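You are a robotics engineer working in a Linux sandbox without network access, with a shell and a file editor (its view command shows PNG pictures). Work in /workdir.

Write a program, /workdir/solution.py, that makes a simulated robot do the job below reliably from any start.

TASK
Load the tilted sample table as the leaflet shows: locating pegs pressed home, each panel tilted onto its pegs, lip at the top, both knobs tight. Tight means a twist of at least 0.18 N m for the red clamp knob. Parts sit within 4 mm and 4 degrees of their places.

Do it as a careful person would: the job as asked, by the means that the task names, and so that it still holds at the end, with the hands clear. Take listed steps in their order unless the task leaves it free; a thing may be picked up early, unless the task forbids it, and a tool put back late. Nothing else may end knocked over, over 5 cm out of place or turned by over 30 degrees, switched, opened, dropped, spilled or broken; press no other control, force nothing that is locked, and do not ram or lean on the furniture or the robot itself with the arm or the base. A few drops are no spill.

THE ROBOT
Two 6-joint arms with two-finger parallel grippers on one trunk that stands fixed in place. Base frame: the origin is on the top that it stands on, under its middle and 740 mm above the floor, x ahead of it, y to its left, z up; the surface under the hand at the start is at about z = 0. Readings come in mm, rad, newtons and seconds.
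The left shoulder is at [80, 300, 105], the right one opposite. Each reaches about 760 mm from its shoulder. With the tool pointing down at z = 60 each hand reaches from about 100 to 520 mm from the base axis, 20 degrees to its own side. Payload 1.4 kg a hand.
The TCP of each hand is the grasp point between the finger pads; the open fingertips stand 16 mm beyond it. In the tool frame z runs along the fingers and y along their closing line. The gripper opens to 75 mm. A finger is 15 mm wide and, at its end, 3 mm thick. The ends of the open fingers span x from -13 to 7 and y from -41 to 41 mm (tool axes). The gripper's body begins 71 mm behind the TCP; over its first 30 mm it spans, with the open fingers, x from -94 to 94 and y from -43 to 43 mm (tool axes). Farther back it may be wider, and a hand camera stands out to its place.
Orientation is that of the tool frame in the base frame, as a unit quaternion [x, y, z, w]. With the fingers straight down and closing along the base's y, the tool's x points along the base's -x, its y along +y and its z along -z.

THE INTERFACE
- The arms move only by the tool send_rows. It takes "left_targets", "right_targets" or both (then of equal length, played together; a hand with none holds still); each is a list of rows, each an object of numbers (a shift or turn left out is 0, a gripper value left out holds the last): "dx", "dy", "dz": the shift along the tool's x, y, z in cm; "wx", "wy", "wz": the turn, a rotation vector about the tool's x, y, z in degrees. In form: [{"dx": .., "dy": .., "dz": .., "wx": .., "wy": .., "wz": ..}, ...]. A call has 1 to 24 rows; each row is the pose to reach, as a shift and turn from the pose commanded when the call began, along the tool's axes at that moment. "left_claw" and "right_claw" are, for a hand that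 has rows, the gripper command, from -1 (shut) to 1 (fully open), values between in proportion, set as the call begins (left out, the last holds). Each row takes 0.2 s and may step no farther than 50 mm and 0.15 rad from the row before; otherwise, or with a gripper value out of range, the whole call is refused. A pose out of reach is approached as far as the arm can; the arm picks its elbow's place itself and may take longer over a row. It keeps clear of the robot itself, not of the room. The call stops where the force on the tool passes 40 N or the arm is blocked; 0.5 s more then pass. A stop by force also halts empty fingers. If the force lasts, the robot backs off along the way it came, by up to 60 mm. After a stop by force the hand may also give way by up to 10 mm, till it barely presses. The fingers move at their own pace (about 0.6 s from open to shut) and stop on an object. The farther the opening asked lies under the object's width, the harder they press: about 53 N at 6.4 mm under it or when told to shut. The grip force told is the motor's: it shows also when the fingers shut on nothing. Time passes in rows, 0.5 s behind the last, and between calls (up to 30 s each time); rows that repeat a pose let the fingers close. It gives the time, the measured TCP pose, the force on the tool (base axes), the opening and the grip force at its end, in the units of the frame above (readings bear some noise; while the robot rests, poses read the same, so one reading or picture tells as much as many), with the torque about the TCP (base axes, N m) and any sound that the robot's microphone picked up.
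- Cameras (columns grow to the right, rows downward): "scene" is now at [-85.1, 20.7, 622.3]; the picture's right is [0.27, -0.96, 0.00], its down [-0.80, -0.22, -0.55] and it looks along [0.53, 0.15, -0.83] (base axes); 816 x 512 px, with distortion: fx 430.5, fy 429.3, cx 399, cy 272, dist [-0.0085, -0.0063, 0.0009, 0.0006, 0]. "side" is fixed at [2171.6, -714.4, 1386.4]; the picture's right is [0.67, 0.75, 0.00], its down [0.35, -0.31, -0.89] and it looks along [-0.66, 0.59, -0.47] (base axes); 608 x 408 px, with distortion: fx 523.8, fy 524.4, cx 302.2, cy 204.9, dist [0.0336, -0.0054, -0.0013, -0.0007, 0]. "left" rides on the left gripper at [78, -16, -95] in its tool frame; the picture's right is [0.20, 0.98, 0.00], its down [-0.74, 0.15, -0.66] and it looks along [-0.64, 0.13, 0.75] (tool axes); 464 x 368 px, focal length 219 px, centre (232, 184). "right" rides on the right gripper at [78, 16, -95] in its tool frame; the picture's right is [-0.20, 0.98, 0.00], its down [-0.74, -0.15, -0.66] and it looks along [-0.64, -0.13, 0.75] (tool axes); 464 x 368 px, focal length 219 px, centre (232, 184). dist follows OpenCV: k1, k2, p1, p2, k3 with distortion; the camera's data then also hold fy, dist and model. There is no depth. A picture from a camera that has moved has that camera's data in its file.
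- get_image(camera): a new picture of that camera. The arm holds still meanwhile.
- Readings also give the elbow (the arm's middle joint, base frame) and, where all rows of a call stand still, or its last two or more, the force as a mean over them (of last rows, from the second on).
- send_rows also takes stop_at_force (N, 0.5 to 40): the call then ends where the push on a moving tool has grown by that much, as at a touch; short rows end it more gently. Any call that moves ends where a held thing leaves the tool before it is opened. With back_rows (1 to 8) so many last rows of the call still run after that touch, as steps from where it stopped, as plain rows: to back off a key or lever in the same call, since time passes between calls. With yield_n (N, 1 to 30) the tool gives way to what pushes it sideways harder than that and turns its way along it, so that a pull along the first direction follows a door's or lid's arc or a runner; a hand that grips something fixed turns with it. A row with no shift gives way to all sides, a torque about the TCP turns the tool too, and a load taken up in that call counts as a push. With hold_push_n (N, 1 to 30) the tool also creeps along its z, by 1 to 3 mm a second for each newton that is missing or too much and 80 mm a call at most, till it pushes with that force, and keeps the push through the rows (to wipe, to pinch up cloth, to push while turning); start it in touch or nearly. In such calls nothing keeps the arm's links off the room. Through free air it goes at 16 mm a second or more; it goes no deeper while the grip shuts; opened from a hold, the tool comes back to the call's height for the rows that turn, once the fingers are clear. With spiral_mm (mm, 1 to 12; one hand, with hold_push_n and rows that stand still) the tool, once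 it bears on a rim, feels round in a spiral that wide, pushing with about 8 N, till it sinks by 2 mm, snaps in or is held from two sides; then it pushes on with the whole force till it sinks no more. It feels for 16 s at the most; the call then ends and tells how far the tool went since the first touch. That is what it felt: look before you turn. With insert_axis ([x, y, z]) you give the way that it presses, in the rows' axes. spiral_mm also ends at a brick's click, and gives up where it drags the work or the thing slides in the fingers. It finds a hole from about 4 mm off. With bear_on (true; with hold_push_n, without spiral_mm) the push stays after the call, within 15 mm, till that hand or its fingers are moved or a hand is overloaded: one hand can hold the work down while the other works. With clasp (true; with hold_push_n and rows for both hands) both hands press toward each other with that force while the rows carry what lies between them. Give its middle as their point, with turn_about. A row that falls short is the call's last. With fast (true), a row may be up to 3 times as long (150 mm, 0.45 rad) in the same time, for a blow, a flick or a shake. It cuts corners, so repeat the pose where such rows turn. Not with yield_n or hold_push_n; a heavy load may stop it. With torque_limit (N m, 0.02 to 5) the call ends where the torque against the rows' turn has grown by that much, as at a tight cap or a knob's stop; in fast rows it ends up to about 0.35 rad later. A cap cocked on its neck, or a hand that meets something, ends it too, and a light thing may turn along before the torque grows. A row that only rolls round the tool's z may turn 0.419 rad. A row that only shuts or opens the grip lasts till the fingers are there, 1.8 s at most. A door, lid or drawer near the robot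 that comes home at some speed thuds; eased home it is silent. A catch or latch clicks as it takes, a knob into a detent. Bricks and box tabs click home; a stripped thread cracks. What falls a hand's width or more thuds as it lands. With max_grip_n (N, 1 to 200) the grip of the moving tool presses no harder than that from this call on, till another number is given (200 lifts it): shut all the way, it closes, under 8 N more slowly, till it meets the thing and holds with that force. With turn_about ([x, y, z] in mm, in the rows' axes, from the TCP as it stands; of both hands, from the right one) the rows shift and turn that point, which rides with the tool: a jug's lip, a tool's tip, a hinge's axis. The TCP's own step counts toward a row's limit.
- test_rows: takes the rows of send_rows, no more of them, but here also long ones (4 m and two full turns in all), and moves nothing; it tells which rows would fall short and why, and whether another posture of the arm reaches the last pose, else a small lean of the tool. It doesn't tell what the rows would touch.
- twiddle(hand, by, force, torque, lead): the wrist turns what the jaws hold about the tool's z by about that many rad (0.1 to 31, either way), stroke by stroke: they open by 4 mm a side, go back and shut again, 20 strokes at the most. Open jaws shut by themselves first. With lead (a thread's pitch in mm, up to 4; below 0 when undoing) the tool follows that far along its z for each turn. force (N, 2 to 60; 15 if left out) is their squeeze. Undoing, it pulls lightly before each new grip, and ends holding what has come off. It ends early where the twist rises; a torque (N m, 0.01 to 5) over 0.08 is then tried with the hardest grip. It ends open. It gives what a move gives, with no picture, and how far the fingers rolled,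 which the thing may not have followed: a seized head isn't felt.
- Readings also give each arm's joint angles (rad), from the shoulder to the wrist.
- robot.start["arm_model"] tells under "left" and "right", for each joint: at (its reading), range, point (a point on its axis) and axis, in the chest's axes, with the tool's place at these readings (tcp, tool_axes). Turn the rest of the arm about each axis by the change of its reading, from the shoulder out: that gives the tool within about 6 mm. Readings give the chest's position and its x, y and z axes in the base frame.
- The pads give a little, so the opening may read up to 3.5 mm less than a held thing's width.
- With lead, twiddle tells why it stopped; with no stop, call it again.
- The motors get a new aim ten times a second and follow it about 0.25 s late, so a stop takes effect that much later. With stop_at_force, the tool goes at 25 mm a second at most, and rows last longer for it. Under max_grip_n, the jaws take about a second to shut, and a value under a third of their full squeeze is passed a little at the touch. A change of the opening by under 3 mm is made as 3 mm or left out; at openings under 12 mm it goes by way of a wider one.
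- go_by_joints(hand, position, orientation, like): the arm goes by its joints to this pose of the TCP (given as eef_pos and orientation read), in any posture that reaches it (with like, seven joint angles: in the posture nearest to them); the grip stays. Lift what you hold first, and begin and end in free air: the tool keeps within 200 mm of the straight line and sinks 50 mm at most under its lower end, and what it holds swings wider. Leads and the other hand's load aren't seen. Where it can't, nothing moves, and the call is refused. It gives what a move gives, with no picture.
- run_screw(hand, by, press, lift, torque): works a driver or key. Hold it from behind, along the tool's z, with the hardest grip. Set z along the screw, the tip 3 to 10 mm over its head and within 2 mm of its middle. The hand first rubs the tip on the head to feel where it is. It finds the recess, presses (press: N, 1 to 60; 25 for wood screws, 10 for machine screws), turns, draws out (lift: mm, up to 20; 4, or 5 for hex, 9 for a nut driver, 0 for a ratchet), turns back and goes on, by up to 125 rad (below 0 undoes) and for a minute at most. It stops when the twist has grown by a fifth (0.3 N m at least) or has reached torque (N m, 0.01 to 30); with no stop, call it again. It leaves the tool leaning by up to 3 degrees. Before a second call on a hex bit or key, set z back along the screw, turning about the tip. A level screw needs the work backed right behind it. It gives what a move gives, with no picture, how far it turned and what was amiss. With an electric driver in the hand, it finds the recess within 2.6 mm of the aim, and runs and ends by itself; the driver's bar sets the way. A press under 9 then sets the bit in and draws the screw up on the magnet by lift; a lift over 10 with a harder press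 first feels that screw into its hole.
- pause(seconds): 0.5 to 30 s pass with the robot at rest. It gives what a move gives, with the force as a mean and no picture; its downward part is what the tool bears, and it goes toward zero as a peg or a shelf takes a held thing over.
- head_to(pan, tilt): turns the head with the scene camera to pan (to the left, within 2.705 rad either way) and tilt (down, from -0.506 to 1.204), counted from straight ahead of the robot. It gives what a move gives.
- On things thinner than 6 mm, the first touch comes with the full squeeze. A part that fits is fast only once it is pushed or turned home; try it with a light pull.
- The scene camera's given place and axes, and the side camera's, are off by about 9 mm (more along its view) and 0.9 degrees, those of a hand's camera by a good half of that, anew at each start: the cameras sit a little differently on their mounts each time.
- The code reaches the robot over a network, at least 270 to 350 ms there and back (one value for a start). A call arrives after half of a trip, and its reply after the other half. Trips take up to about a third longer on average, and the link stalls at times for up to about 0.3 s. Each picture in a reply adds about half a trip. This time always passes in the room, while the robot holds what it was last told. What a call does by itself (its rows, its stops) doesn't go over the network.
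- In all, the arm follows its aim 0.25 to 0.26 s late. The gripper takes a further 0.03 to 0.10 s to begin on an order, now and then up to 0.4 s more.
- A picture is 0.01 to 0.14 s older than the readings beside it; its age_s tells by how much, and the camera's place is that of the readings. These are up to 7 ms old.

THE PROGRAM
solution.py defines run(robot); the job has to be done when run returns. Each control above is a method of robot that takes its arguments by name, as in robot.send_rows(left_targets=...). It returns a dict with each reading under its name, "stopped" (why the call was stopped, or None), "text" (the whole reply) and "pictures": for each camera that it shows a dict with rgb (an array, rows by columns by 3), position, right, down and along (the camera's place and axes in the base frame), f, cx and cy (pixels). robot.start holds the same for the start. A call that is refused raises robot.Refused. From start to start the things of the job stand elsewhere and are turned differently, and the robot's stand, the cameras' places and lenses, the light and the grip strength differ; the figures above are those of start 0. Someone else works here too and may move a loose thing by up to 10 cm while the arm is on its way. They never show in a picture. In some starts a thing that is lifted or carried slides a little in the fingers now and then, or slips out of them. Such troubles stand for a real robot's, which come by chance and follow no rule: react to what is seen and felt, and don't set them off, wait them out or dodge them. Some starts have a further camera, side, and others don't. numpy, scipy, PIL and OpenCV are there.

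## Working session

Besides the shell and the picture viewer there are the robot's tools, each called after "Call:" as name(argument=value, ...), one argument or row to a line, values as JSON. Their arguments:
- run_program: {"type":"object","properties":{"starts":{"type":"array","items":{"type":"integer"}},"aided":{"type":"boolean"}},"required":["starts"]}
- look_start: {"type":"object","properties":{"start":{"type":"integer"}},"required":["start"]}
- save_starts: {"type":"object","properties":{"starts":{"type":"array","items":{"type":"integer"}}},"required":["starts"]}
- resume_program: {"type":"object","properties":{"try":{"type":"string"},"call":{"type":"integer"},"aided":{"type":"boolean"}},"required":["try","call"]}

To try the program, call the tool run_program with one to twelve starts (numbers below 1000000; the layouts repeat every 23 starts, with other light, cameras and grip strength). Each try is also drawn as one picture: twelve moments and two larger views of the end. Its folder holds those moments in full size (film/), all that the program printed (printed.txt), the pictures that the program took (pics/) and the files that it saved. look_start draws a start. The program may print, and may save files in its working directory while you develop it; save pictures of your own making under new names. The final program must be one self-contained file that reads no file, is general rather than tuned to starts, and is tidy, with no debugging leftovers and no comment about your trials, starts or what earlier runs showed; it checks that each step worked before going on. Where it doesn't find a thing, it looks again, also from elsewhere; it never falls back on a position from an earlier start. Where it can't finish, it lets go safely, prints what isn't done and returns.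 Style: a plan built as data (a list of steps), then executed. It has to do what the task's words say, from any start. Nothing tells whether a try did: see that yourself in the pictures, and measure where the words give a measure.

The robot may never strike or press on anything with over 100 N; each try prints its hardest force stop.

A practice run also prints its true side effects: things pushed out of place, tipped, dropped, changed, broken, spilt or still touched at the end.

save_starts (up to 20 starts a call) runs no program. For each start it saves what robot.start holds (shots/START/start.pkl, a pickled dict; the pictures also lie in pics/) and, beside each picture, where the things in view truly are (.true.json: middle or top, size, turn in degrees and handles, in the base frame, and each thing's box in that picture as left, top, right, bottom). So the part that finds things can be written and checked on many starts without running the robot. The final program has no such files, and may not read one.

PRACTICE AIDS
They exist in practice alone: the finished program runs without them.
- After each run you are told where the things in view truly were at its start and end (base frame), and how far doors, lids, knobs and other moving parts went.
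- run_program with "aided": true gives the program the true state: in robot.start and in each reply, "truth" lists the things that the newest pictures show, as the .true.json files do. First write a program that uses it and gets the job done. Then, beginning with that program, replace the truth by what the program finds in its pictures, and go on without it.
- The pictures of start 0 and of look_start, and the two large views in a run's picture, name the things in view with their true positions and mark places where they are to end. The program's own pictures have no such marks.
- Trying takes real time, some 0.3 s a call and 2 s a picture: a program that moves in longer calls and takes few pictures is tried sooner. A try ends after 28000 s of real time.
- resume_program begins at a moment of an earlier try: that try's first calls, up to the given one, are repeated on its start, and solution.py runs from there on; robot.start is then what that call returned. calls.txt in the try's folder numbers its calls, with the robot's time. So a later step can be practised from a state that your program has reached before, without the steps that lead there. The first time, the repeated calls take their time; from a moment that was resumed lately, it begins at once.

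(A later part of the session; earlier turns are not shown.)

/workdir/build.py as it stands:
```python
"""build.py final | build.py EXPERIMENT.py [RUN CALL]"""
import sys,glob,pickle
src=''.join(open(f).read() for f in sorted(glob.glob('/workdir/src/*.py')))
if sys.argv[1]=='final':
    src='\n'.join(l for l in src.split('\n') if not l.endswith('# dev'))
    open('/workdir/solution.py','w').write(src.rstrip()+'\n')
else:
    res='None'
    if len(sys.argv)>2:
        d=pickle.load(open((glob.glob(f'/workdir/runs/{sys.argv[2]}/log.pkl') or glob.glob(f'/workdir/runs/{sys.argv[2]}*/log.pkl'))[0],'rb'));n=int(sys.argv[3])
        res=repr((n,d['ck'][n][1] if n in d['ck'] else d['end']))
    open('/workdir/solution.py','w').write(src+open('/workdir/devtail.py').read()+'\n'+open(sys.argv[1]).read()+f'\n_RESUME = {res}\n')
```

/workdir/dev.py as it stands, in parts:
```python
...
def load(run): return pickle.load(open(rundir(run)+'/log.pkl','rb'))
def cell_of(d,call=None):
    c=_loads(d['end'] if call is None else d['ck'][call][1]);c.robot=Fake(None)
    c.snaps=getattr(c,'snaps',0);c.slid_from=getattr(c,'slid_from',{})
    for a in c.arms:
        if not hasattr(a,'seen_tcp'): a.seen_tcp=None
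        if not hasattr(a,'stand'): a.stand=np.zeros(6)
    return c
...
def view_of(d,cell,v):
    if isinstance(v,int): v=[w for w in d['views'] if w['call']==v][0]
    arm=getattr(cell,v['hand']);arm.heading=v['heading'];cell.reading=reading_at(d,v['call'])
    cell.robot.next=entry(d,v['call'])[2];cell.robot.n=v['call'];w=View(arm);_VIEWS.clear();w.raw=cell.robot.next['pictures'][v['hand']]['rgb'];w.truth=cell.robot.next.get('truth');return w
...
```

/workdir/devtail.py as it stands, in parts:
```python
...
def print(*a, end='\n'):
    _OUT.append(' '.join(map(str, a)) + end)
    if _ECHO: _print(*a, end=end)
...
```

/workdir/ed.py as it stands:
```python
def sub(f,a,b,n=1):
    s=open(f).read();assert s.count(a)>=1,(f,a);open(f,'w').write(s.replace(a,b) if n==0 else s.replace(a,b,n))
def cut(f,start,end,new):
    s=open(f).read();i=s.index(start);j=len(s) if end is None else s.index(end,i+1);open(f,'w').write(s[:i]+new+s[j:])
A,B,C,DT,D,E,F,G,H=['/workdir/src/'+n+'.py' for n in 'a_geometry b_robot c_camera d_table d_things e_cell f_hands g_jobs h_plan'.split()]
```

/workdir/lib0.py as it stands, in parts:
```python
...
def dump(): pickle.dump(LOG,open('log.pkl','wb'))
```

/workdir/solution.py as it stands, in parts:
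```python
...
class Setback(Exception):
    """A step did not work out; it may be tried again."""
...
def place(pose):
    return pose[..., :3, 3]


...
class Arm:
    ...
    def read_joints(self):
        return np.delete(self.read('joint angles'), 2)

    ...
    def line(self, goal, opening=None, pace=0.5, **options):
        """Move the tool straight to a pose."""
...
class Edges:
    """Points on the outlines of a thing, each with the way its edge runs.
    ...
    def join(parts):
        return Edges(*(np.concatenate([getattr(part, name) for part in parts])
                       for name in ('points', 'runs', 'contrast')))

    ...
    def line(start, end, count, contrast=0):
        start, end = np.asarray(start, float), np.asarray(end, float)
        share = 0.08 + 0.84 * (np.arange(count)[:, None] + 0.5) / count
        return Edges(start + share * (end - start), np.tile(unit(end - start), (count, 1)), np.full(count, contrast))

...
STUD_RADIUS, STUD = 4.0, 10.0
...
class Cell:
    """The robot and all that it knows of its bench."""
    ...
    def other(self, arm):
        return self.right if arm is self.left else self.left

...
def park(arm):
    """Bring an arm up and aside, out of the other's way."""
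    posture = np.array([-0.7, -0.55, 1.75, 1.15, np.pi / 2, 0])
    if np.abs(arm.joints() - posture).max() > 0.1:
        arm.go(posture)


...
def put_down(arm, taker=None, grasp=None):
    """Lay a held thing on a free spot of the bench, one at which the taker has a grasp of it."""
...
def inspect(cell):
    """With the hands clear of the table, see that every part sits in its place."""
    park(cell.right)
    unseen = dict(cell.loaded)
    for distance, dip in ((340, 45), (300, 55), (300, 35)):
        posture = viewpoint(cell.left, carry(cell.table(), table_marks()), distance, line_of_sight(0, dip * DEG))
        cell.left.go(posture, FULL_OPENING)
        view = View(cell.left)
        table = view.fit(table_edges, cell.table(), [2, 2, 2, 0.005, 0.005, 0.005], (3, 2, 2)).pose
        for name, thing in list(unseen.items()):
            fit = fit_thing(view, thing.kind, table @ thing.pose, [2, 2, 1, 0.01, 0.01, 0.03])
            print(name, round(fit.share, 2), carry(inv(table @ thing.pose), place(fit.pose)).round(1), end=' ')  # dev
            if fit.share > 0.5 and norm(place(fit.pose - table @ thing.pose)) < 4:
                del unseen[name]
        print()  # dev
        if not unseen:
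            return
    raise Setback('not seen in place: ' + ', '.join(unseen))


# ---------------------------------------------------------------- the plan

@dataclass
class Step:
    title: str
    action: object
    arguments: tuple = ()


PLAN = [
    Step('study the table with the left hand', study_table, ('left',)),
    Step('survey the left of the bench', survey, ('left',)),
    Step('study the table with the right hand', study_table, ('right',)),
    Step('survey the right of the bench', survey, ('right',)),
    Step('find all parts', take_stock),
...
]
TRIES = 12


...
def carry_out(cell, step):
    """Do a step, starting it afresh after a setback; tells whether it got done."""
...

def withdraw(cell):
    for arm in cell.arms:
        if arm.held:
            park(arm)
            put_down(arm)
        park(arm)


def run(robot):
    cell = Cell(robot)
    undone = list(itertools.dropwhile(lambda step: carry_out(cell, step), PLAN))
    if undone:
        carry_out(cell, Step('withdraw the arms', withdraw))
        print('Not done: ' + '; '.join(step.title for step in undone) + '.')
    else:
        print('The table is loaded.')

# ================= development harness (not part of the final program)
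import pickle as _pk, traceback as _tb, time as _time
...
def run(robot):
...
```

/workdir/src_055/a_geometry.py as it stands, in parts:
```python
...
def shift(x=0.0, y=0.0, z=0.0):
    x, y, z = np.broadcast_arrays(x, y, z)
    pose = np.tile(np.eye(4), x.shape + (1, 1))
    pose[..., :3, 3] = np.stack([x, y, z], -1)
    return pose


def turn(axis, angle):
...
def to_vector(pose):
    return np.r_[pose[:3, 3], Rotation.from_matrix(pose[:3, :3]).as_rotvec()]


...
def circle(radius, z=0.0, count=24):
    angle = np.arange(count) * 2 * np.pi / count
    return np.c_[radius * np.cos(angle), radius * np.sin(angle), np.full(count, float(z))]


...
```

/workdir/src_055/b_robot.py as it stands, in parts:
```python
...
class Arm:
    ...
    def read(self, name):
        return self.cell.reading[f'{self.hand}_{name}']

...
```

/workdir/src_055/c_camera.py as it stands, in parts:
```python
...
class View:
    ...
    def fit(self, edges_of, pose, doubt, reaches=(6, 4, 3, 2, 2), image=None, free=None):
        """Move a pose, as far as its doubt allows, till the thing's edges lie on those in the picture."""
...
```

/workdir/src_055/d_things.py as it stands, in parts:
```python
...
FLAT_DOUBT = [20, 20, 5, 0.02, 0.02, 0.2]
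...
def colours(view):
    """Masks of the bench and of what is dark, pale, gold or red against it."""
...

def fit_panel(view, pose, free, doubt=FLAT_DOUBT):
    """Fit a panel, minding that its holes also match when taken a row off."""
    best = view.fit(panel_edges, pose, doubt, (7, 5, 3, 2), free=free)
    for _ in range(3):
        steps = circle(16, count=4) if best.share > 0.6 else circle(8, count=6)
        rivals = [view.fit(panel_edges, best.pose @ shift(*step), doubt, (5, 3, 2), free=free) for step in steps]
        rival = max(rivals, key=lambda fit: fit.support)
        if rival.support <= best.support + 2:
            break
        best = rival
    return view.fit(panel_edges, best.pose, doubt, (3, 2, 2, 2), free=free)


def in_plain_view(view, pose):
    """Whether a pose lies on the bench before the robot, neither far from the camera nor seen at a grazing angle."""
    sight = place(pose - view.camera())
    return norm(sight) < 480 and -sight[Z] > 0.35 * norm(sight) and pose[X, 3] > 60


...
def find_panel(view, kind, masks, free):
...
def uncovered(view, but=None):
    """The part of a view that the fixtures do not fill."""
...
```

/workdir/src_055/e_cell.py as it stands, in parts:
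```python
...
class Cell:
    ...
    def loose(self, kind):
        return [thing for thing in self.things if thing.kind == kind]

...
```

View /workdir/v/a.png

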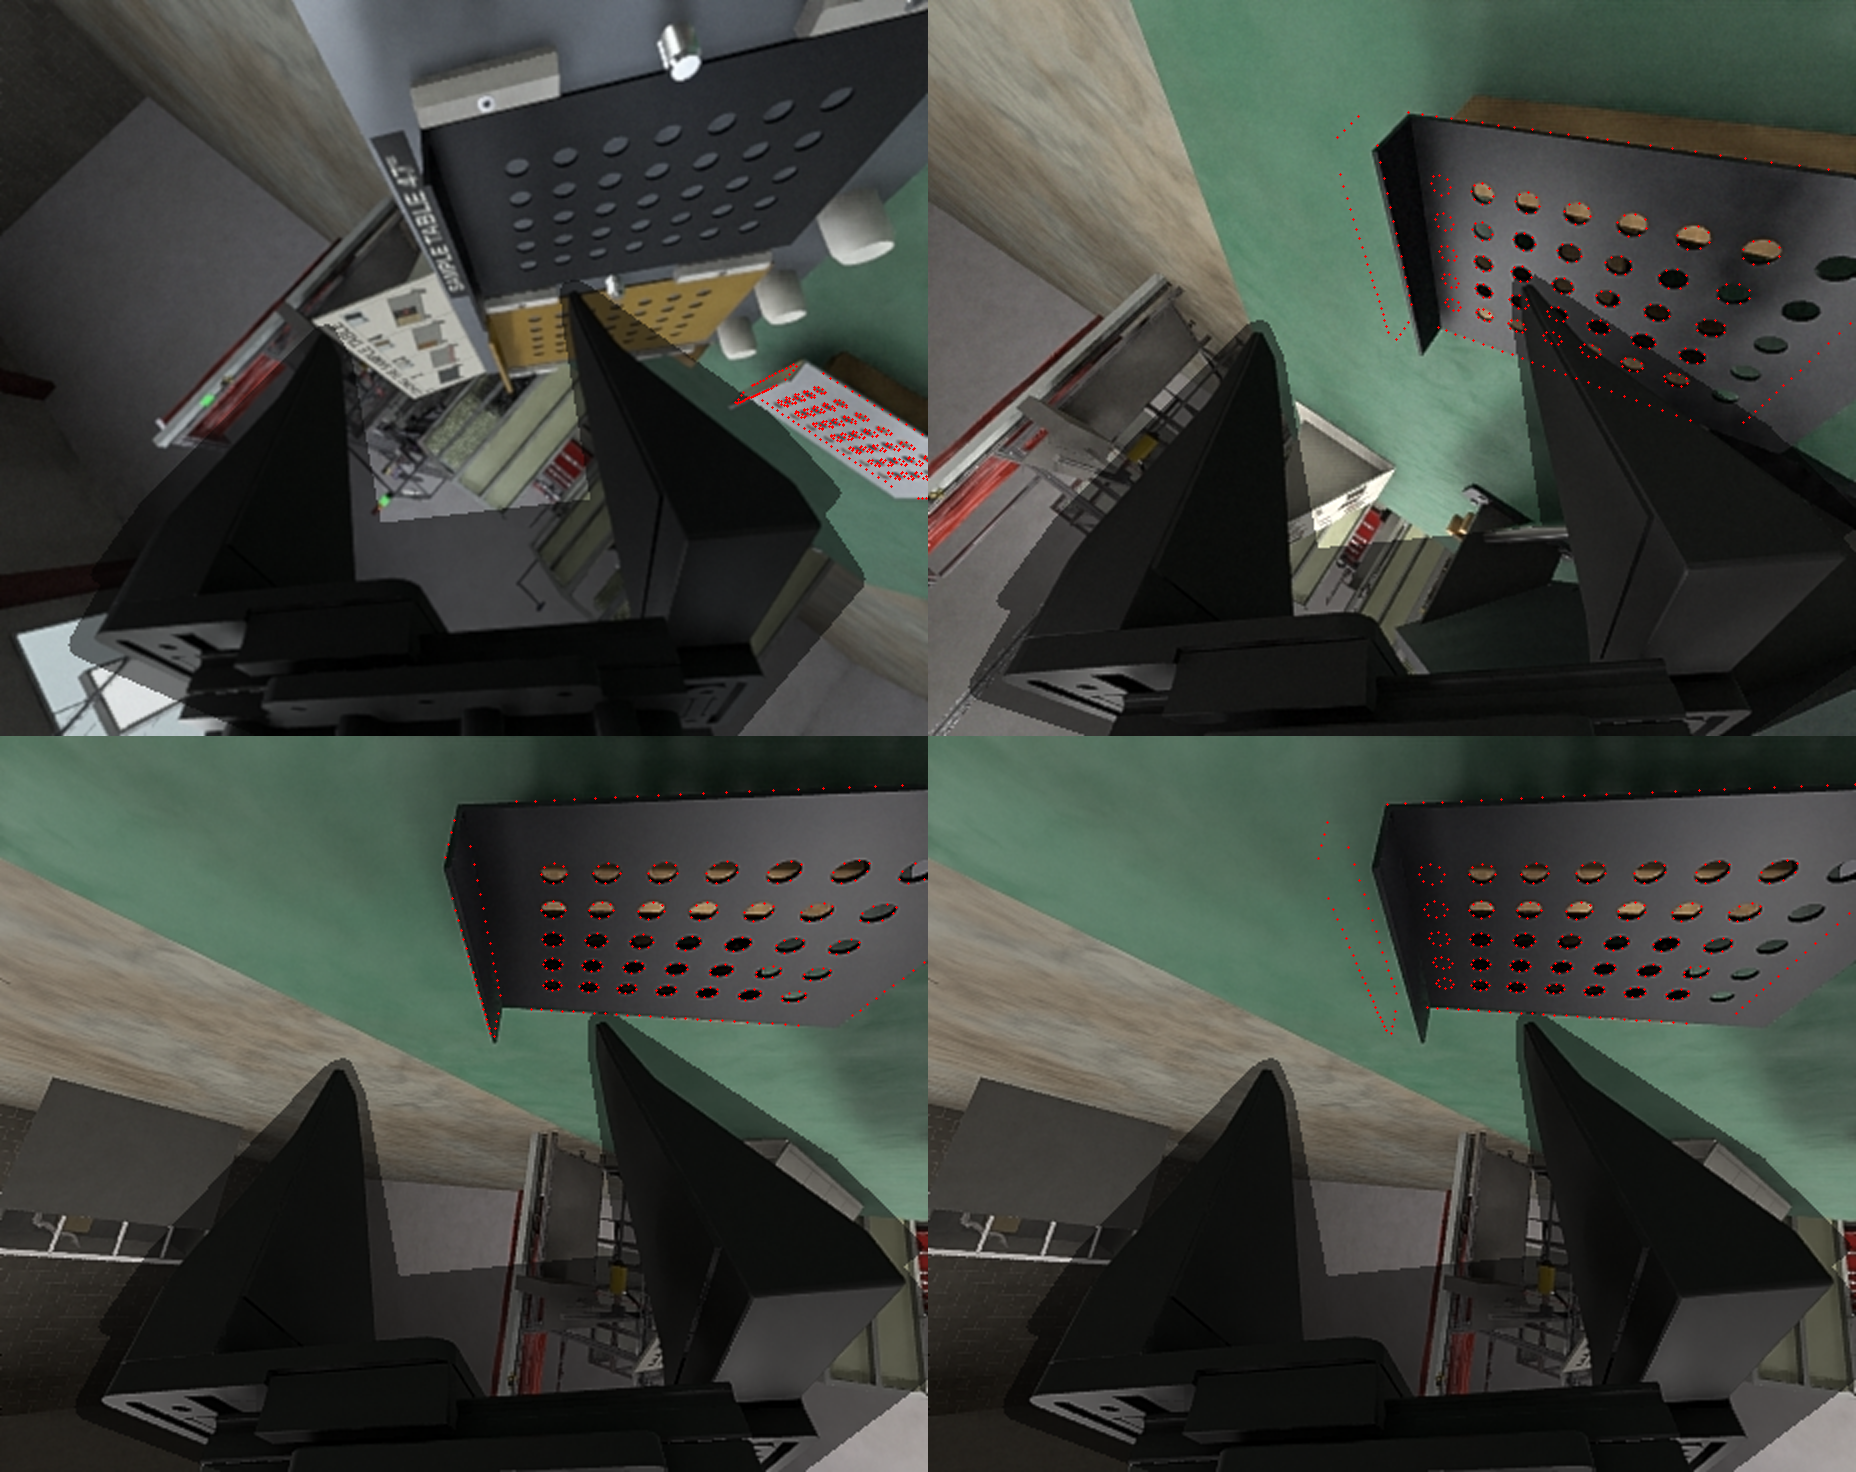

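```bash
cd /workdir && export OMP_NUM_THREADS=1 && cat > e056.py <<'EOF'
from ed import *
cut(D,'def fit_panel(','def in_plain_view','''def fit_panel(view, pose, free, doubt=FLAT_DOUBT):
    """Fit a panel, minding that its holes also match when taken a row off."""
    best = view.fit(panel_edges, pose, doubt, (7, 5, 3, 2), free=free)
    for _ in range(6):
        steps = circle(16, count=4) if best.share > 0.6 else circle(8, count=6)
        rivals = [view.fit(panel_edges, best.pose @ shift(*step), doubt, (5, 3, 2), free=free) for step in steps]
        rival = max(view.fit(panel_edges, best.pose, doubt, (3, 2, 2), free=free), *rivals, key=lambda fit: fit.support)
        if rival.support <= best.support + 2:
            break
        best = rival
    return view.fit(panel_edges, best.pose, doubt, (2, 2), free=free)


''')
EOF
python3 e056.py && cat > treg3.py <<'EOF'
exec(open('treg.py').read().split('tot=0')[0])
import time,collections
rng=np.random.default_rng(int(sys.argv[2]));cnt=collections.Counter();T=collections.Counter()
for f in sorted(glob.glob(sys.argv[1])):
    d=pickle.load(open(f,'rb'));cks=sorted(d['ck'])
    for v in d['views']:
        ck=max(k for k in cks if k<=v['call'])
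        if 'tilt' not in d['ck'][ck][0]: continue
        c=cell_of(d,ck);w=view_of(d,c,v);kind=d['ck'][ck][0].split()[2]
        if w.opening<70 or not c.loose(kind): continue
        free=uncovered(w);m=colours(w);p=c.loose(kind)[0]
        ref=find_panel(w,kind,m,free)
        if not ref: continue
        ref=ref[0].pose;fit=w.fit(panel_edges,ref,FLAT_DOUBT,(2,),free=free)
        if fit.share<0.84: print('weak ref',f.split('/')[1],v['call'],round(fit.share,2));continue
        for s in (4,8,15,30,50):
            p.pose=ref@shift(*rng.normal(size=2)*s,rng.normal()*2)@turn(Z,rng.normal()*s*0.004)
            for name,fn in (('old',old_find),('new',find_panel)):
                t0=time.time();r=fn(w,kind,m,free);T[name]+=time.time()-t0
                res='none' if not r else 'ok' if norm(to_vector(inv(ref)@r[0].pose)*[1,1,1,30,30,30])<3 else 'wrong'
                cnt[name,res]+=1
                if res=='wrong': print(name,f.split('/')[1],v['call'],kind,s,to_vector(inv(ref)@r[0].pose).round(2))
print(sorted(cnt.items()),T)
EOF
(timeout 560 python3 -u treg3.py 'runs/05[34]_start*/log.pkl' 1 > r1.txt 2>&1 & timeout 560 python3 -u treg3.py 'runs/056_start*/log.pkl' 2 > r2.txt 2>&1; wait); cut -c1-200 r1.txt r2.txt
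```

```text
old 053_start138 268 black 15 [-0.02 -0.02 -0.02 -0.   -0.   -3.14]
weak ref 053_start143 302 0.81
old 053_start143 360 silver 15 [-2.32 16.   -1.07  0.    0.   -0.01]
weak ref 053_start144 333 0.82
new 053_start147 405 silver 4 [-3.89 -0.77 -2.21 -0.    0.01  0.  ]
old 053_start147 405 silver 8 [-2.98 -0.61 -1.67 -0.    0.    0.  ]
new 053_start147 405 silver 8 [-4.25 -0.84 -2.41 -0.    0.01  0.  ]
old 053_start147 405 silver 15 [ 4.54 32.93  2.59  0.   -0.01 -0.  ]
new 053_start147 405 silver 15 [ 4.54 32.93  2.59  0.   -0.01 -0.  ]
old 053_start147 405 silver 30 [-3.05 -0.6  -1.74  0.    0.    0.  ]
new 053_start147 405 silver 30 [-4.21 -0.83 -2.38 -0.    0.01  0.  ]
weak ref 053_start148 338 0.83
old 053_start148 370 silver 4 [-0.11 16.05 -0.05 -0.   -0.01  3.14]
new 053_start148 370 silver 4 [-16.02   0.51  -2.17   0.02  -0.09  -0.04]
old 053_start148 370 silver 8 [ 0.13 16.01  0.08  0.   -0.   -0.  ]
new 054_start151 341 silver 30 [-11.48   1.04  -6.17   0.01   0.02  -0.01]
weak ref 054_start152 283 0.83
weak ref 054_start153 299 0.84
new 054_start154 260 black 30 [ -0.09 -16.01  -0.1   -0.     0.    -0.  ]
old 054_start155 343 black 8 [15.99  0.02  0.05 -0.   -0.    0.  ]
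old 054_start155 343 black 30 [15.99  0.02  0.05 -0.   -0.    0.  ]
old 054_start155 343 black 50 [15.99  0.02  0.05 -0.   -0.    0.  ]
old 054_start157 488 black 30 [ 0.09 16.04  0.07  0.   -0.   -0.  ]
old 054_start157 518 silver 15 [ 7.25 -0.32 -0.11 -0.01 -0.1   0.03]
new 054_start157 518 silver 15 [ 7.25 -0.32 -0.11 -0.01 -0.1   0.03]
old 054_start157 523 silver 15 [ 0.1  15.81 -0.32  0.01  0.01 -3.14]
old 054_start157 523 silver 30 [  0.08 -16.18  -0.24   0.01  -0.     0.  ]
old 054_start158 356 silver 15 [15.89 -0.02  0.16  0.    0.01 -3.14]
weak ref 054_start162 329 0.81
old 054_start163 338 black 30 [16.    0.06 -0.29 -0.    0.03 -0.  ]
old 054_start163 377 silver 8 [ 0.17 -0.12 -0.22 -0.    0.    3.14]
old 054_start163 381 silver 15 [  1.37 -17.08  -1.71   0.02   0.    -3.14]
weak ref 054_start164 324 0.82
[(('new', 'none'), 28), (('new', 'ok'), 349), (('new', 'wrong'), 8), (('old', 'none'), 33), (('old', 'ok'), 334), (('old', 'wrong'), 18)] Counter({'new': 68.6486930847168, 'old': 58.30480170249939})
old 056_start160 371 black 8 [-0.15 15.95 -0.21  0.   -0.   -0.  ]
weak ref 056_start161 276 0.72
old 056_start165 290 gold 15 [  0.01 -31.94  -0.1   -0.     0.     0.  ]
new 056_start165 290 gold 15 [  0.01 -31.94  -0.1   -0.     0.     0.  ]
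old 056_start166 344 black 8 [-1.12 15.63 -0.86  0.02  0.   -3.14]
weak ref 056_start168 313 0.81
weak ref 056_start171 299 0.84
old 056_start172 330 gold 15 [  0.27 -16.25  -0.75   0.01  -0.01   0.  ]
weak ref 056_start172 360 0.82
[(('new', 'none'), 15), (('new', 'ok'), 194), (('new', 'wrong'), 1), (('old', 'none'), 17), (('old', 'ok'), 189), (('old', 'wrong'), 4)] Counter({'new': 35.03557062149048, 'old': 30.110973358154297})
```

```bash
cd /workdir && export OMP_NUM_THREADS=1 && cat > e057.py <<'EOF'
from ed import *
cut(H,'def withdraw(cell):',None,'''def run(robot):
    cell = Cell(robot)
    undone = list(itertools.dropwhile(lambda step: carry_out(cell, step), PLAN))
    if not carry_out(cell, WITHDRAWAL):
        undone.append(WITHDRAWAL)
    if undone:
        print('Not done: ' + '; '.join(step.title for step in undone) + '.')
    else:
        print('The table is loaded.')
''')
sub(H,'''TRIES = 12
''','''WITHDRAWAL = Step('withdraw the arms', withdraw)
TRIES = 12
''')
sub(G,'''    raise Setback('not seen in place: ' + ', '.join(unseen))
''','''    raise Setback('not seen in place: ' + ', '.join(unseen))


def withdraw(cell):
    """Park both arms, with empty hands."""
    for arm in cell.arms:
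        if arm.held:
            park(arm)
            put_down(arm)
        park(arm)
''')
EOF
python3 e057.py && cp -r src src_057 && python3 build.py final && cp solution.py final_057.py && python3 -c "
import ast,re
s=open('solution.py').read();t=ast.parse(s)
print(len(s.split('\n')),max(map(len,s.split('\n'))))
names=[n.name for n in ast.walk(t) if isinstance(n,(ast.FunctionDef,ast.ClassDef))]+[x.id for n in t.body if isinstance(n,ast.Assign) for y in n.targets for x in ast.walk(y) if isinstance(x,ast.Name)]
print('unused',[n for n in set(names) if len(re.findall(r'\b'+n+r'\b',s))<2])
print([l for l in s.split('\n') if 'print' in l or 'open(' in l or 'truth' in l or 'dev' in l])
print([i for i,l in enumerate(s.split('\n')) if len(l)>126])
import solution
" && tail -85 solution.py; python3 -m pyflakes solution.py 2>&1 | head
```

```text
2198 129
unused ['STUD_RADIUS', '__str__', 'STUD']
["                print(f'While freeing the {arm.hand} hand: {trouble}.')", '            print(f\'Setback in "{step.title}": {trouble}.\')', "        print('Not done: ' + '; '.join(step.title for step in undone) + '.')", "        print('The table is loaded.')"]
[412, 895, 1480, 1508, 1630, 1976]
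        if not unseen:
            return
    raise Setback('not seen in place: ' + ', '.join(unseen))


def withdraw(cell):
    """Park both arms, with empty hands."""
    for arm in cell.arms:
        if arm.held:
            park(arm)
            put_down(arm)
        park(arm)


# ---------------------------------------------------------------- the plan

@dataclass
class Step:
    title: str
    action: object
    arguments: tuple = ()


PLAN = [
    Step('study the table with the left hand', study_table, ('left',)),
    Step('survey the left of the bench', survey, ('left',)),
    Step('study the table with the right hand', study_table, ('right',)),
    Step('survey the right of the bench', survey, ('right',)),
    Step('find all parts', take_stock),
    *[Step(f'press peg {hole} home', set_peg, (hole,)) for hole in (6, 5, 4, 3, 2, 1)],
    *[Step(f'tilt the {kind} panel onto its pegs', load_panel, (kind,)) for kind in PANELS],
    Step('start the left knob', start_knob, (1,)),
    Step('tighten the left knob', tighten_knob, (1,)),
    Step('start the right knob', start_knob, (2,)),
    Step('tighten the right knob', tighten_knob, (2,)),
    Step('look over the loaded table', inspect),
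]
WITHDRAWAL = Step('withdraw the arms', withdraw)
TRIES = 12


def back_off(arm):
    """Draw an arm back from whatever it is close to."""
    if not arm.held and arm.width() < 44:
        arm.grip(44)
    if arm.clearance(arm.joints()).min() < 15:
        ways = np.array([arm.pose() @ shift(z=-40), shift(z=40) @ arm.pose()])
        joints = arm.solve(ways)
        gaps = np.where(arm.leeway(joints) > 0, arm.clearance(np.nan_to_num(joints)), -np.inf)
        arm.line(ways[np.argmax(gaps + [10, 0])], pace=0.3)


def free_hands(cell):
    """Get both arms clear and lay down what they hold."""
    for action in (back_off, lambda arm: arm.held and put_down(arm)):
        for arm in cell.arms:
            try:
                action(arm)
            except (Setback, cell.robot.Refused) as trouble:
                print(f'While freeing the {arm.hand} hand: {trouble}.')


def carry_out(cell, step):
    """Do a step, starting it afresh after a setback; tells whether it got done."""
    for _ in range(TRIES):
        try:
            step.action(cell, *step.arguments)
            return True
        except (Setback, cell.robot.Refused, np.linalg.LinAlgError) as trouble:
            print(f'Setback in "{step.title}": {trouble}.')
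            free_hands(cell)
            if holder(cell):
                break
    return False


def run(robot):
    cell = Cell(robot)
    undone = list(itertools.dropwhile(lambda step: carry_out(cell, step), PLAN))
    if not carry_out(cell, WITHDRAWAL):
        undone.append(WITHDRAWAL)
    if undone:
        print('Not done: ' + '; '.join(step.title for step in undone) + '.')
    else:
        print('The table is loaded.')
python3.13: No module named pyflakes
```

```bash
cd /workdir && grep -n "STUD" src/d_table.py; cat src/d_table.py; grep -n "" solution.py | sed -n '413p;896p;1481p;1509p;1631p;1977p'
```

```text
14:STUDS = np.array([[-SLOT_PITCH / 2, 90], [SLOT_PITCH / 2, 90]])
15:STUD_RADIUS, STUD = 4.0, 10.0
# ---------------------------------------------------------------- the sample table
# Its frame lies on the plate, in the middle of the row of holes: x runs along the row
# to the robot's right, y up the slope, z out of the plate.

TILT = 47.3 * DEG
ROW_HEIGHT = 63.0
SLOT_PITCH = 126.0
HOLES = np.array([-156.8, -94.9, -31, 31, 94.9, 156.8])
HOLE_RADIUS = 3.85
RAILS = SLOT_PITCH * np.array([-1.5, -0.5, 0.5, 1.5])
RAIL_SPANS = ((17.7, 60.2), (119.8, 158.0))
RAIL_FOOT, RAIL_TOP, RAIL_HEIGHT = 5.5, 3.9, 5.5
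PLATE = np.array([[-196.4, -18.1], [196.4, 176.2]])
STUDS = np.array([[-SLOT_PITCH / 2, 90], [SLOT_PITCH / 2, 90]])
STUD_RADIUS, STUD = 4.0, 10.0


def table_pose(x, y, yaw):
    return shift(x, y, ROW_HEIGHT) @ turn(Z, yaw - np.pi / 2) @ turn(X, TILT)


def table_edges(eye):
    parts = [Edges.rings(np.c_[HOLES, 0 * HOLES, 0 * HOLES], HOLE_RADIUS, 12, 1)]
    (left, low), (right, high) = PLATE
    outline = [(left, low, 0), (right, low, 0), (right, high, 0), (left, high, 0)]
    parts += [Edges.line(outline[k], outline[(k + 1) % 4], count) for k, count in enumerate((40, 16, 30, 16))]
    for x, (low, high) in itertools.product(RAILS, RAIL_SPANS):
        base, top = (np.array([(x - half, low, z), (x + half, low, z), (x + half, high, z), (x - half, high, z)])
                     for half, z in ((RAIL_FOOT, 0), (RAIL_TOP, RAIL_HEIGHT)))
        for k, count in enumerate((2, 6, 2, 6)):
            following = (k + 1) % 4
            flank_shows = np.cross(base[following] - base[k], top[k] - base[k]) @ (eye - base[k]) > 0
            rim = base if flank_shows and count == 6 else top
            parts.append(Edges.line(rim[k], rim[following], count, -1))
    return Edges.join(parts)


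def table_marks():
    """The holes, then the middles of the rails."""
    return np.array([(x, 0, 0) for x in HOLES] + [(x, np.mean(span), 0) for x in RAILS for span in RAIL_SPANS])


def spot_table(view, guess, reach):
    """A rough pose of the bare table, from the pattern of its dark holes and bright rails."""
    cell = 1.5
    xs, ys = np.arange(-410 - reach[0], 410 + reach[0], cell), np.arange(-70 - reach[1], 240 + reach[1], cell)
    pixels = view.project(carry(guess, np.dstack([*np.meshgrid(xs, ys), np.ones((len(ys), len(xs)))])))
    shown = view.shows(pixels)
    grey = cv2.GaussianBlur(np.log(view.sample(view.rgb.mean(-1), pixels) + 12), (0, 0), 1)
    closed = [cv2.morphologyEx(grey, cv2.MORPH_CLOSE, np.ones(shape)) for shape in ((1, 11), (11, 1))]
    holes = np.clip((np.minimum(*closed) - grey) / 0.5, 0, 1)
    rails = np.clip(cv2.blur(cv2.morphologyEx(grey, cv2.MORPH_TOPHAT, np.ones((1, 15))), (3, 17)) / 0.3, 0, 1)
    holes, rails = (cv2.GaussianBlur(cv2.dilate(marks * shown, np.ones((5, 5))), (0, 0), 1.5) for marks in (holes, rails))
    bare = cv2.blur(-(is_bench(view.sample(view.rgb, pixels)) & shown).astype(np.float32), (9, 9))
    points = table_marks()
    marks = [(rails if y else holes, x, y) for x, y, _ in points]
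    against = [(bare, x, y) for x in np.linspace(-170, 170, 5) for y in (10, 90)]
    against += [(-0.5 * rails, side * 2.5 * SLOT_PITCH, np.mean(span)) for side in (-1, 1) for span in RAIL_SPANS]
    columns, rows = (int(2 * span / cell) - 4 for span in reach)
    best = (-np.inf, None)
    sizes = 1 + np.linspace(-1, 1, 11) * (0.05 + reach[1] / 600)
    for angle, size, taller in zip(*grid(np.arange(-9, 9.1, 1.5) * DEG, sizes, [0.92, 0.96, 1, 1.04, 1.08])):
        warp, score = turn(Z, angle)[:2, :2] @ np.diag([size, size * taller]), 0
        for image, x, y in marks + against:
            column, row = np.round((warp @ [x, y] - reach - [xs[0], ys[0]]) / cell).astype(int)
            score = score + image[row:row + rows, column:column + columns]
        row, column = np.unravel_index(score.argmax(), score.shape)
        if score[row, column] > best[0]:
            best = (score[row, column], warp, np.array([column, row]) * cell - reach)
    found = view.project(carry(guess, np.c_[points[:, :2] @ best[1].T + best[2], points[:, 2]]))
    inward = inv(view.camera()) @ guess @ shift(*best[2])
    step = least_squares(lambda step: np.r_[(view.flatten(carry(inward @ from_vector(step), points)) - found).ravel(),
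                                            step[:3] / 50, step[3:] / 0.05],
                         np.zeros(6), x_scale=[1, 1, 1, 0.005, 0.005, 0.005]).x
    return view.camera() @ inward @ from_vector(step)


def is_bench(rgb):
    red, green, blue = np.moveaxis(rgb + 4, -1, 0)
    return (green ** 2 > 1.27 * red * blue) & (green > 1.08 * red) & (green > blue)


@dataclass
class Sighting:
    """The table as a camera saw it, with the readings of the moment."""
    read: np.ndarray
    heading: np.ndarray
    seen: np.ndarray
    weights: np.ndarray

    @staticmethod
    def of(view, fit):
        seen = inv(view.camera()) @ fit.pose
        scatter = inv(fit.information / 3 + np.diag([1e-4] * 3 + [1] * 3))
        lever = np.eye(6)
        lever[:3, 3:] = np.cross(np.eye(3), place(inv(seen)))
        scatter += lever @ np.diag([0.25] * 3 + [0.0012] * 3) ** 2 @ lever.T
        return Sighting(view.read, view.heading, seen, np.linalg.cholesky(inv(scatter)).T)


def calibrate(cell, afresh=False):
    """Fit the table's place and the errors of the arms and their cameras to all sightings; gives the misfits."""
    arms = [arm for arm in cell.arms if arm.sightings]
    scale = np.r_[ERROR_DOUBT.ravel(), STAND_DOUBT, MOUNT_DOUBT]

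    def adopt(values):
        cell.table_place = values[:3] * [100, 100, 0.1]
        for arm, own in zip(arms, values[3:].reshape(len(arms), -1) * scale):
            arm.errors = USUAL_ERRORS + own[:18].reshape(3, 6)
            arm.stand = USUAL_STAND + own[18:24]
            arm.mount = arm.told_mount @ from_vector(own[24:])

    def misfits(arm):
        read, heading, seen, weights = (np.array([getattr(each, name) for each in arm.sightings])
                                        for name in ('read', 'heading', 'seen', 'weights'))
        off = inv(arm.pose(read + arm.misreading(read, heading)) @ arm.mount @ seen) @ cell.table()
        off = np.c_[place(off), Rotation.from_matrix(off[:, :3, :3]).as_rotvec()]
        return np.einsum('nij,nj->ni', weights, off)

    def residuals(values):
        adopt(values)
        tamed = [off / (1 + (off ** 2).sum(-1, keepdims=True) / 60) ** 0.4 for off in map(misfits, arms)]
        fingers = [carry(arm.mount, arm.seen_tcp) / [0.25, 0.15, 0.3] for arm in arms if arm.seen_tcp is not None]
        return np.concatenate([np.concatenate(tamed).ravel(), *fingers, values[2:]])

    present = np.concatenate([np.r_[(arm.errors - USUAL_ERRORS).ravel(), arm.stand - USUAL_STAND,
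                                    to_vector(inv(arm.told_mount) @ arm.mount)] / scale for arm in arms])
    starts = [np.r_[cell.table_place / [100, 100, 0.1], share * present] for share in ((1, 0) if afresh else (1,))]
    adopt(min((least_squares(residuals, start, max_nfev=25) for start in starts), key=lambda result: result.cost).x)
    return {arm: norm(misfits(arm), axis=-1) for arm in arms}


413:        if np.abs(self.aim - self.read_joints()).max() > 0.035:    # a stop may leave the robot's command off the one kept here
896:        parts += [Edges.line([side * x, -y, z], [side * x, inner, z], 24), Edges.line([side * x, y, 0], [side * x, y, LIP], 4)]
1481:    cost = 2 * np.abs(lean) + 3 * np.abs(slant) + 5 * np.abs(skew) + np.abs(height - np.mean(heights)) / 10 + np.abs(aside) / 5
1509:    swung = [shift(*(place(pivot @ turn(X, share * skew) @ inv(pivot) @ square) - place(tools)).T) @ tools for share in (0.5, 1)]
1631:        tilts = [turn(Y, (90 - slope) * DEG) @ turn(Z, spin) for slope in (0, 10, 20, 30, 43, -20, -43) for spin in (0, np.pi)]
1977:        grasps = {arm: replace(by_lip, cost=rate(arm, laying @ by_lip.square[:, None], by_lip.cost, [cell.other(arm)], 5, True,
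```

```bash
cd /workdir && export OMP_NUM_THREADS=1 && cat > e058.py <<'EOF'
from ed import *
sub(DT,'STUD_RADIUS, STUD = 4.0, 10.0\n','')
sub(B,'''        if np.abs(self.aim - self.read_joints()).max() > 0.035:    # a stop may leave the robot's command off the one kept here
''','''        # A stop may leave the robot's command off the one kept here.
        if np.abs(self.aim - self.read_joints()).max() > 0.035:
''')
sub(D,'''[side * x, inner, z], 24), Edges.line(''','''[side * x, inner, z], 24),
                  Edges.line(''')
sub(F,'''    cost = 2 * np.abs(lean) + 3 * np.abs(slant) + 5 * np.abs(skew) + np.abs(height - np.mean(heights)) / 10 + np.abs(aside) / 5
''','''    cost = (2 * np.abs(lean) + 3 * np.abs(slant) + 5 * np.abs(skew)
            + np.abs(height - np.mean(heights)) / 10 + np.abs(aside) / 5)
''')
sub(F,''' - place(tools)).T) @ tools for share in (0.5, 1)]''',''' - place(tools)).T) @ tools
             for share in (0.5, 1)]''')
sub(F,'''@ turn(Z, spin) for slope in (0, 10''','''@ turn(Z, spin)
                 for slope in (0, 10''')
sub(G,'''by_lip.cost, [cell.other(arm)], 5, True,
                                                 opening=by_lip.opening)) for arm in cell.arms}''','''by_lip.cost, [cell.other(arm)],
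                                                 5, True, opening=by_lip.opening)) for arm in cell.arms}''')
EOF
python3 e058.py && rm -rf src_057 && cp -r src src_057 && python3 build.py final && python3 -c "
import ast
a=ast.dump(ast.parse(open('final_057.py').read().replace('STUD_RADIUS, STUD = 4.0, 10.0\n','')));b=ast.dump(ast.parse(open('solution.py').read()))
print(a==b, max(map(len,open('solution.py').read().split('\n'))))
import solution" && cp solution.py final_057.py && md5sum solution.py && grep -n "#" solution.py | cut -c1-170
```

```text
True 126
3c6d3fa2bf74d137a0040083938221ef  solution.py
24:# ---------------------------------------------------------------- geometry
121:# ---------------------------------------------------------------- the arms
133:STICTION = np.array([4.5, 9, 10, 7.5, 8.5, 7]) / 1000    # how far each joint trails its command
134:STIFFNESS = np.array([80, 80, 80, 10, 10, 10])          # in N m per rad
135:# What a joint's reading lacks, in mrad: a fixed part, a part per N m of load, and its play.
138:# How the arm's foot stands off its nominal place, as a shift and a rotation vector.
144:ROOM = 20.0    # clearance on the way from one place to another
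235:        self.aim = self.read_joints()     # the joint command that stands
236:        self.heading = np.zeros(6)        # the way each joint went last
241:        self.sightings = []               # of the table
242:        self.seen_tcp = None              # where its camera sees the TCP
243:        self.held = None                  # a thing, with its pose in the tool frame
244:        self.mishaps = []                 # the tool poses of grasps that did not work out
306:                near[0] = False    # the shoulder stays where it is
413:        # A stop may leave the robot's command off the one kept here.
466:# ---------------------------------------------------------------- the hand cameras
529:    support: float = 0.0    # the agreeing edges, counted by their strength
677:# ---------------------------------------------------------------- the sample table
678:# Its frame lies on the plate, in the middle of the row of holes: x runs along the row
679:# to the robot's right, y up the slope, z out of the plate.
808:# ---------------------------------------------------------------- the loose things
809:# A panel's frame lies on the middle of its sheet, with y toward the lip; the block's on the
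810:# middle of its top. A peg's lies under its head and a knob's under its flange, with z up the axis.
844:    misses: int = 0    # the close looks in a row that did not show it
1179:# ---------------------------------------------------------------- the work cell
1188:        self.table_place = None    # x, y and yaw
1190:        self.things = []           # what lies loose on the bench
1191:        self.rests = {}            # the pose of each panel where it lay on its rest
1192:        self.slid_from = {}        # the pose of each panel before it was drawn nearer
1193:        self.loaded = {}           # what is on the table, with its pose there
1194:        self.lost_at = (300, 0)    # where a thing last went missing
1195:        self.snaps = 0             # how often a peg has been heard to snap home
1273:TABLE_VIEWS = [  # distance, bearing and dip of the line of sight, roll of the wrist, place in the picture
1407:# ---------------------------------------------------------------- taking and holding
1409:SNUG = 8.0    # how much nearer than the rest of the arm the fingers may come to a thing
1458:    square: np.ndarray = None    # the tool poses once the thing hangs in the fingers
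1491:PEG_TO_MOVE = [  # the stance of a peg and a grasp of it, the handiest first; the last three are for tight corners
1590:SLIDE = 52.0    # how far a panel may be drawn along its rest, which keeps it well from tipping
1750:# ---------------------------------------------------------------- the steps of the job
1804:SPOTS = np.c_[tuple(grid(*[np.linspace(-5, 5, 21)] * 2))]    # where a seat may truly lie
1871:STEADY_REACH = 560.0    # beyond this an arm sets a pin down too unsteadily
1996:THREAD, PITCH = 7.5, 1.2         # how far a knob runs down its stud, and how far in one turn
1997:TIGHT = 0.3                      # the twist to be felt, in N m, with a margin over the 0.18 asked for
1998:ROLL_STIFFNESS = 8.5             # of the whole arm, in N m per rad
2093:        arm.settle(poses[at], 6)    # a knob that gets tight may have rolled the fingers aside
2131:# ---------------------------------------------------------------- the plan
```

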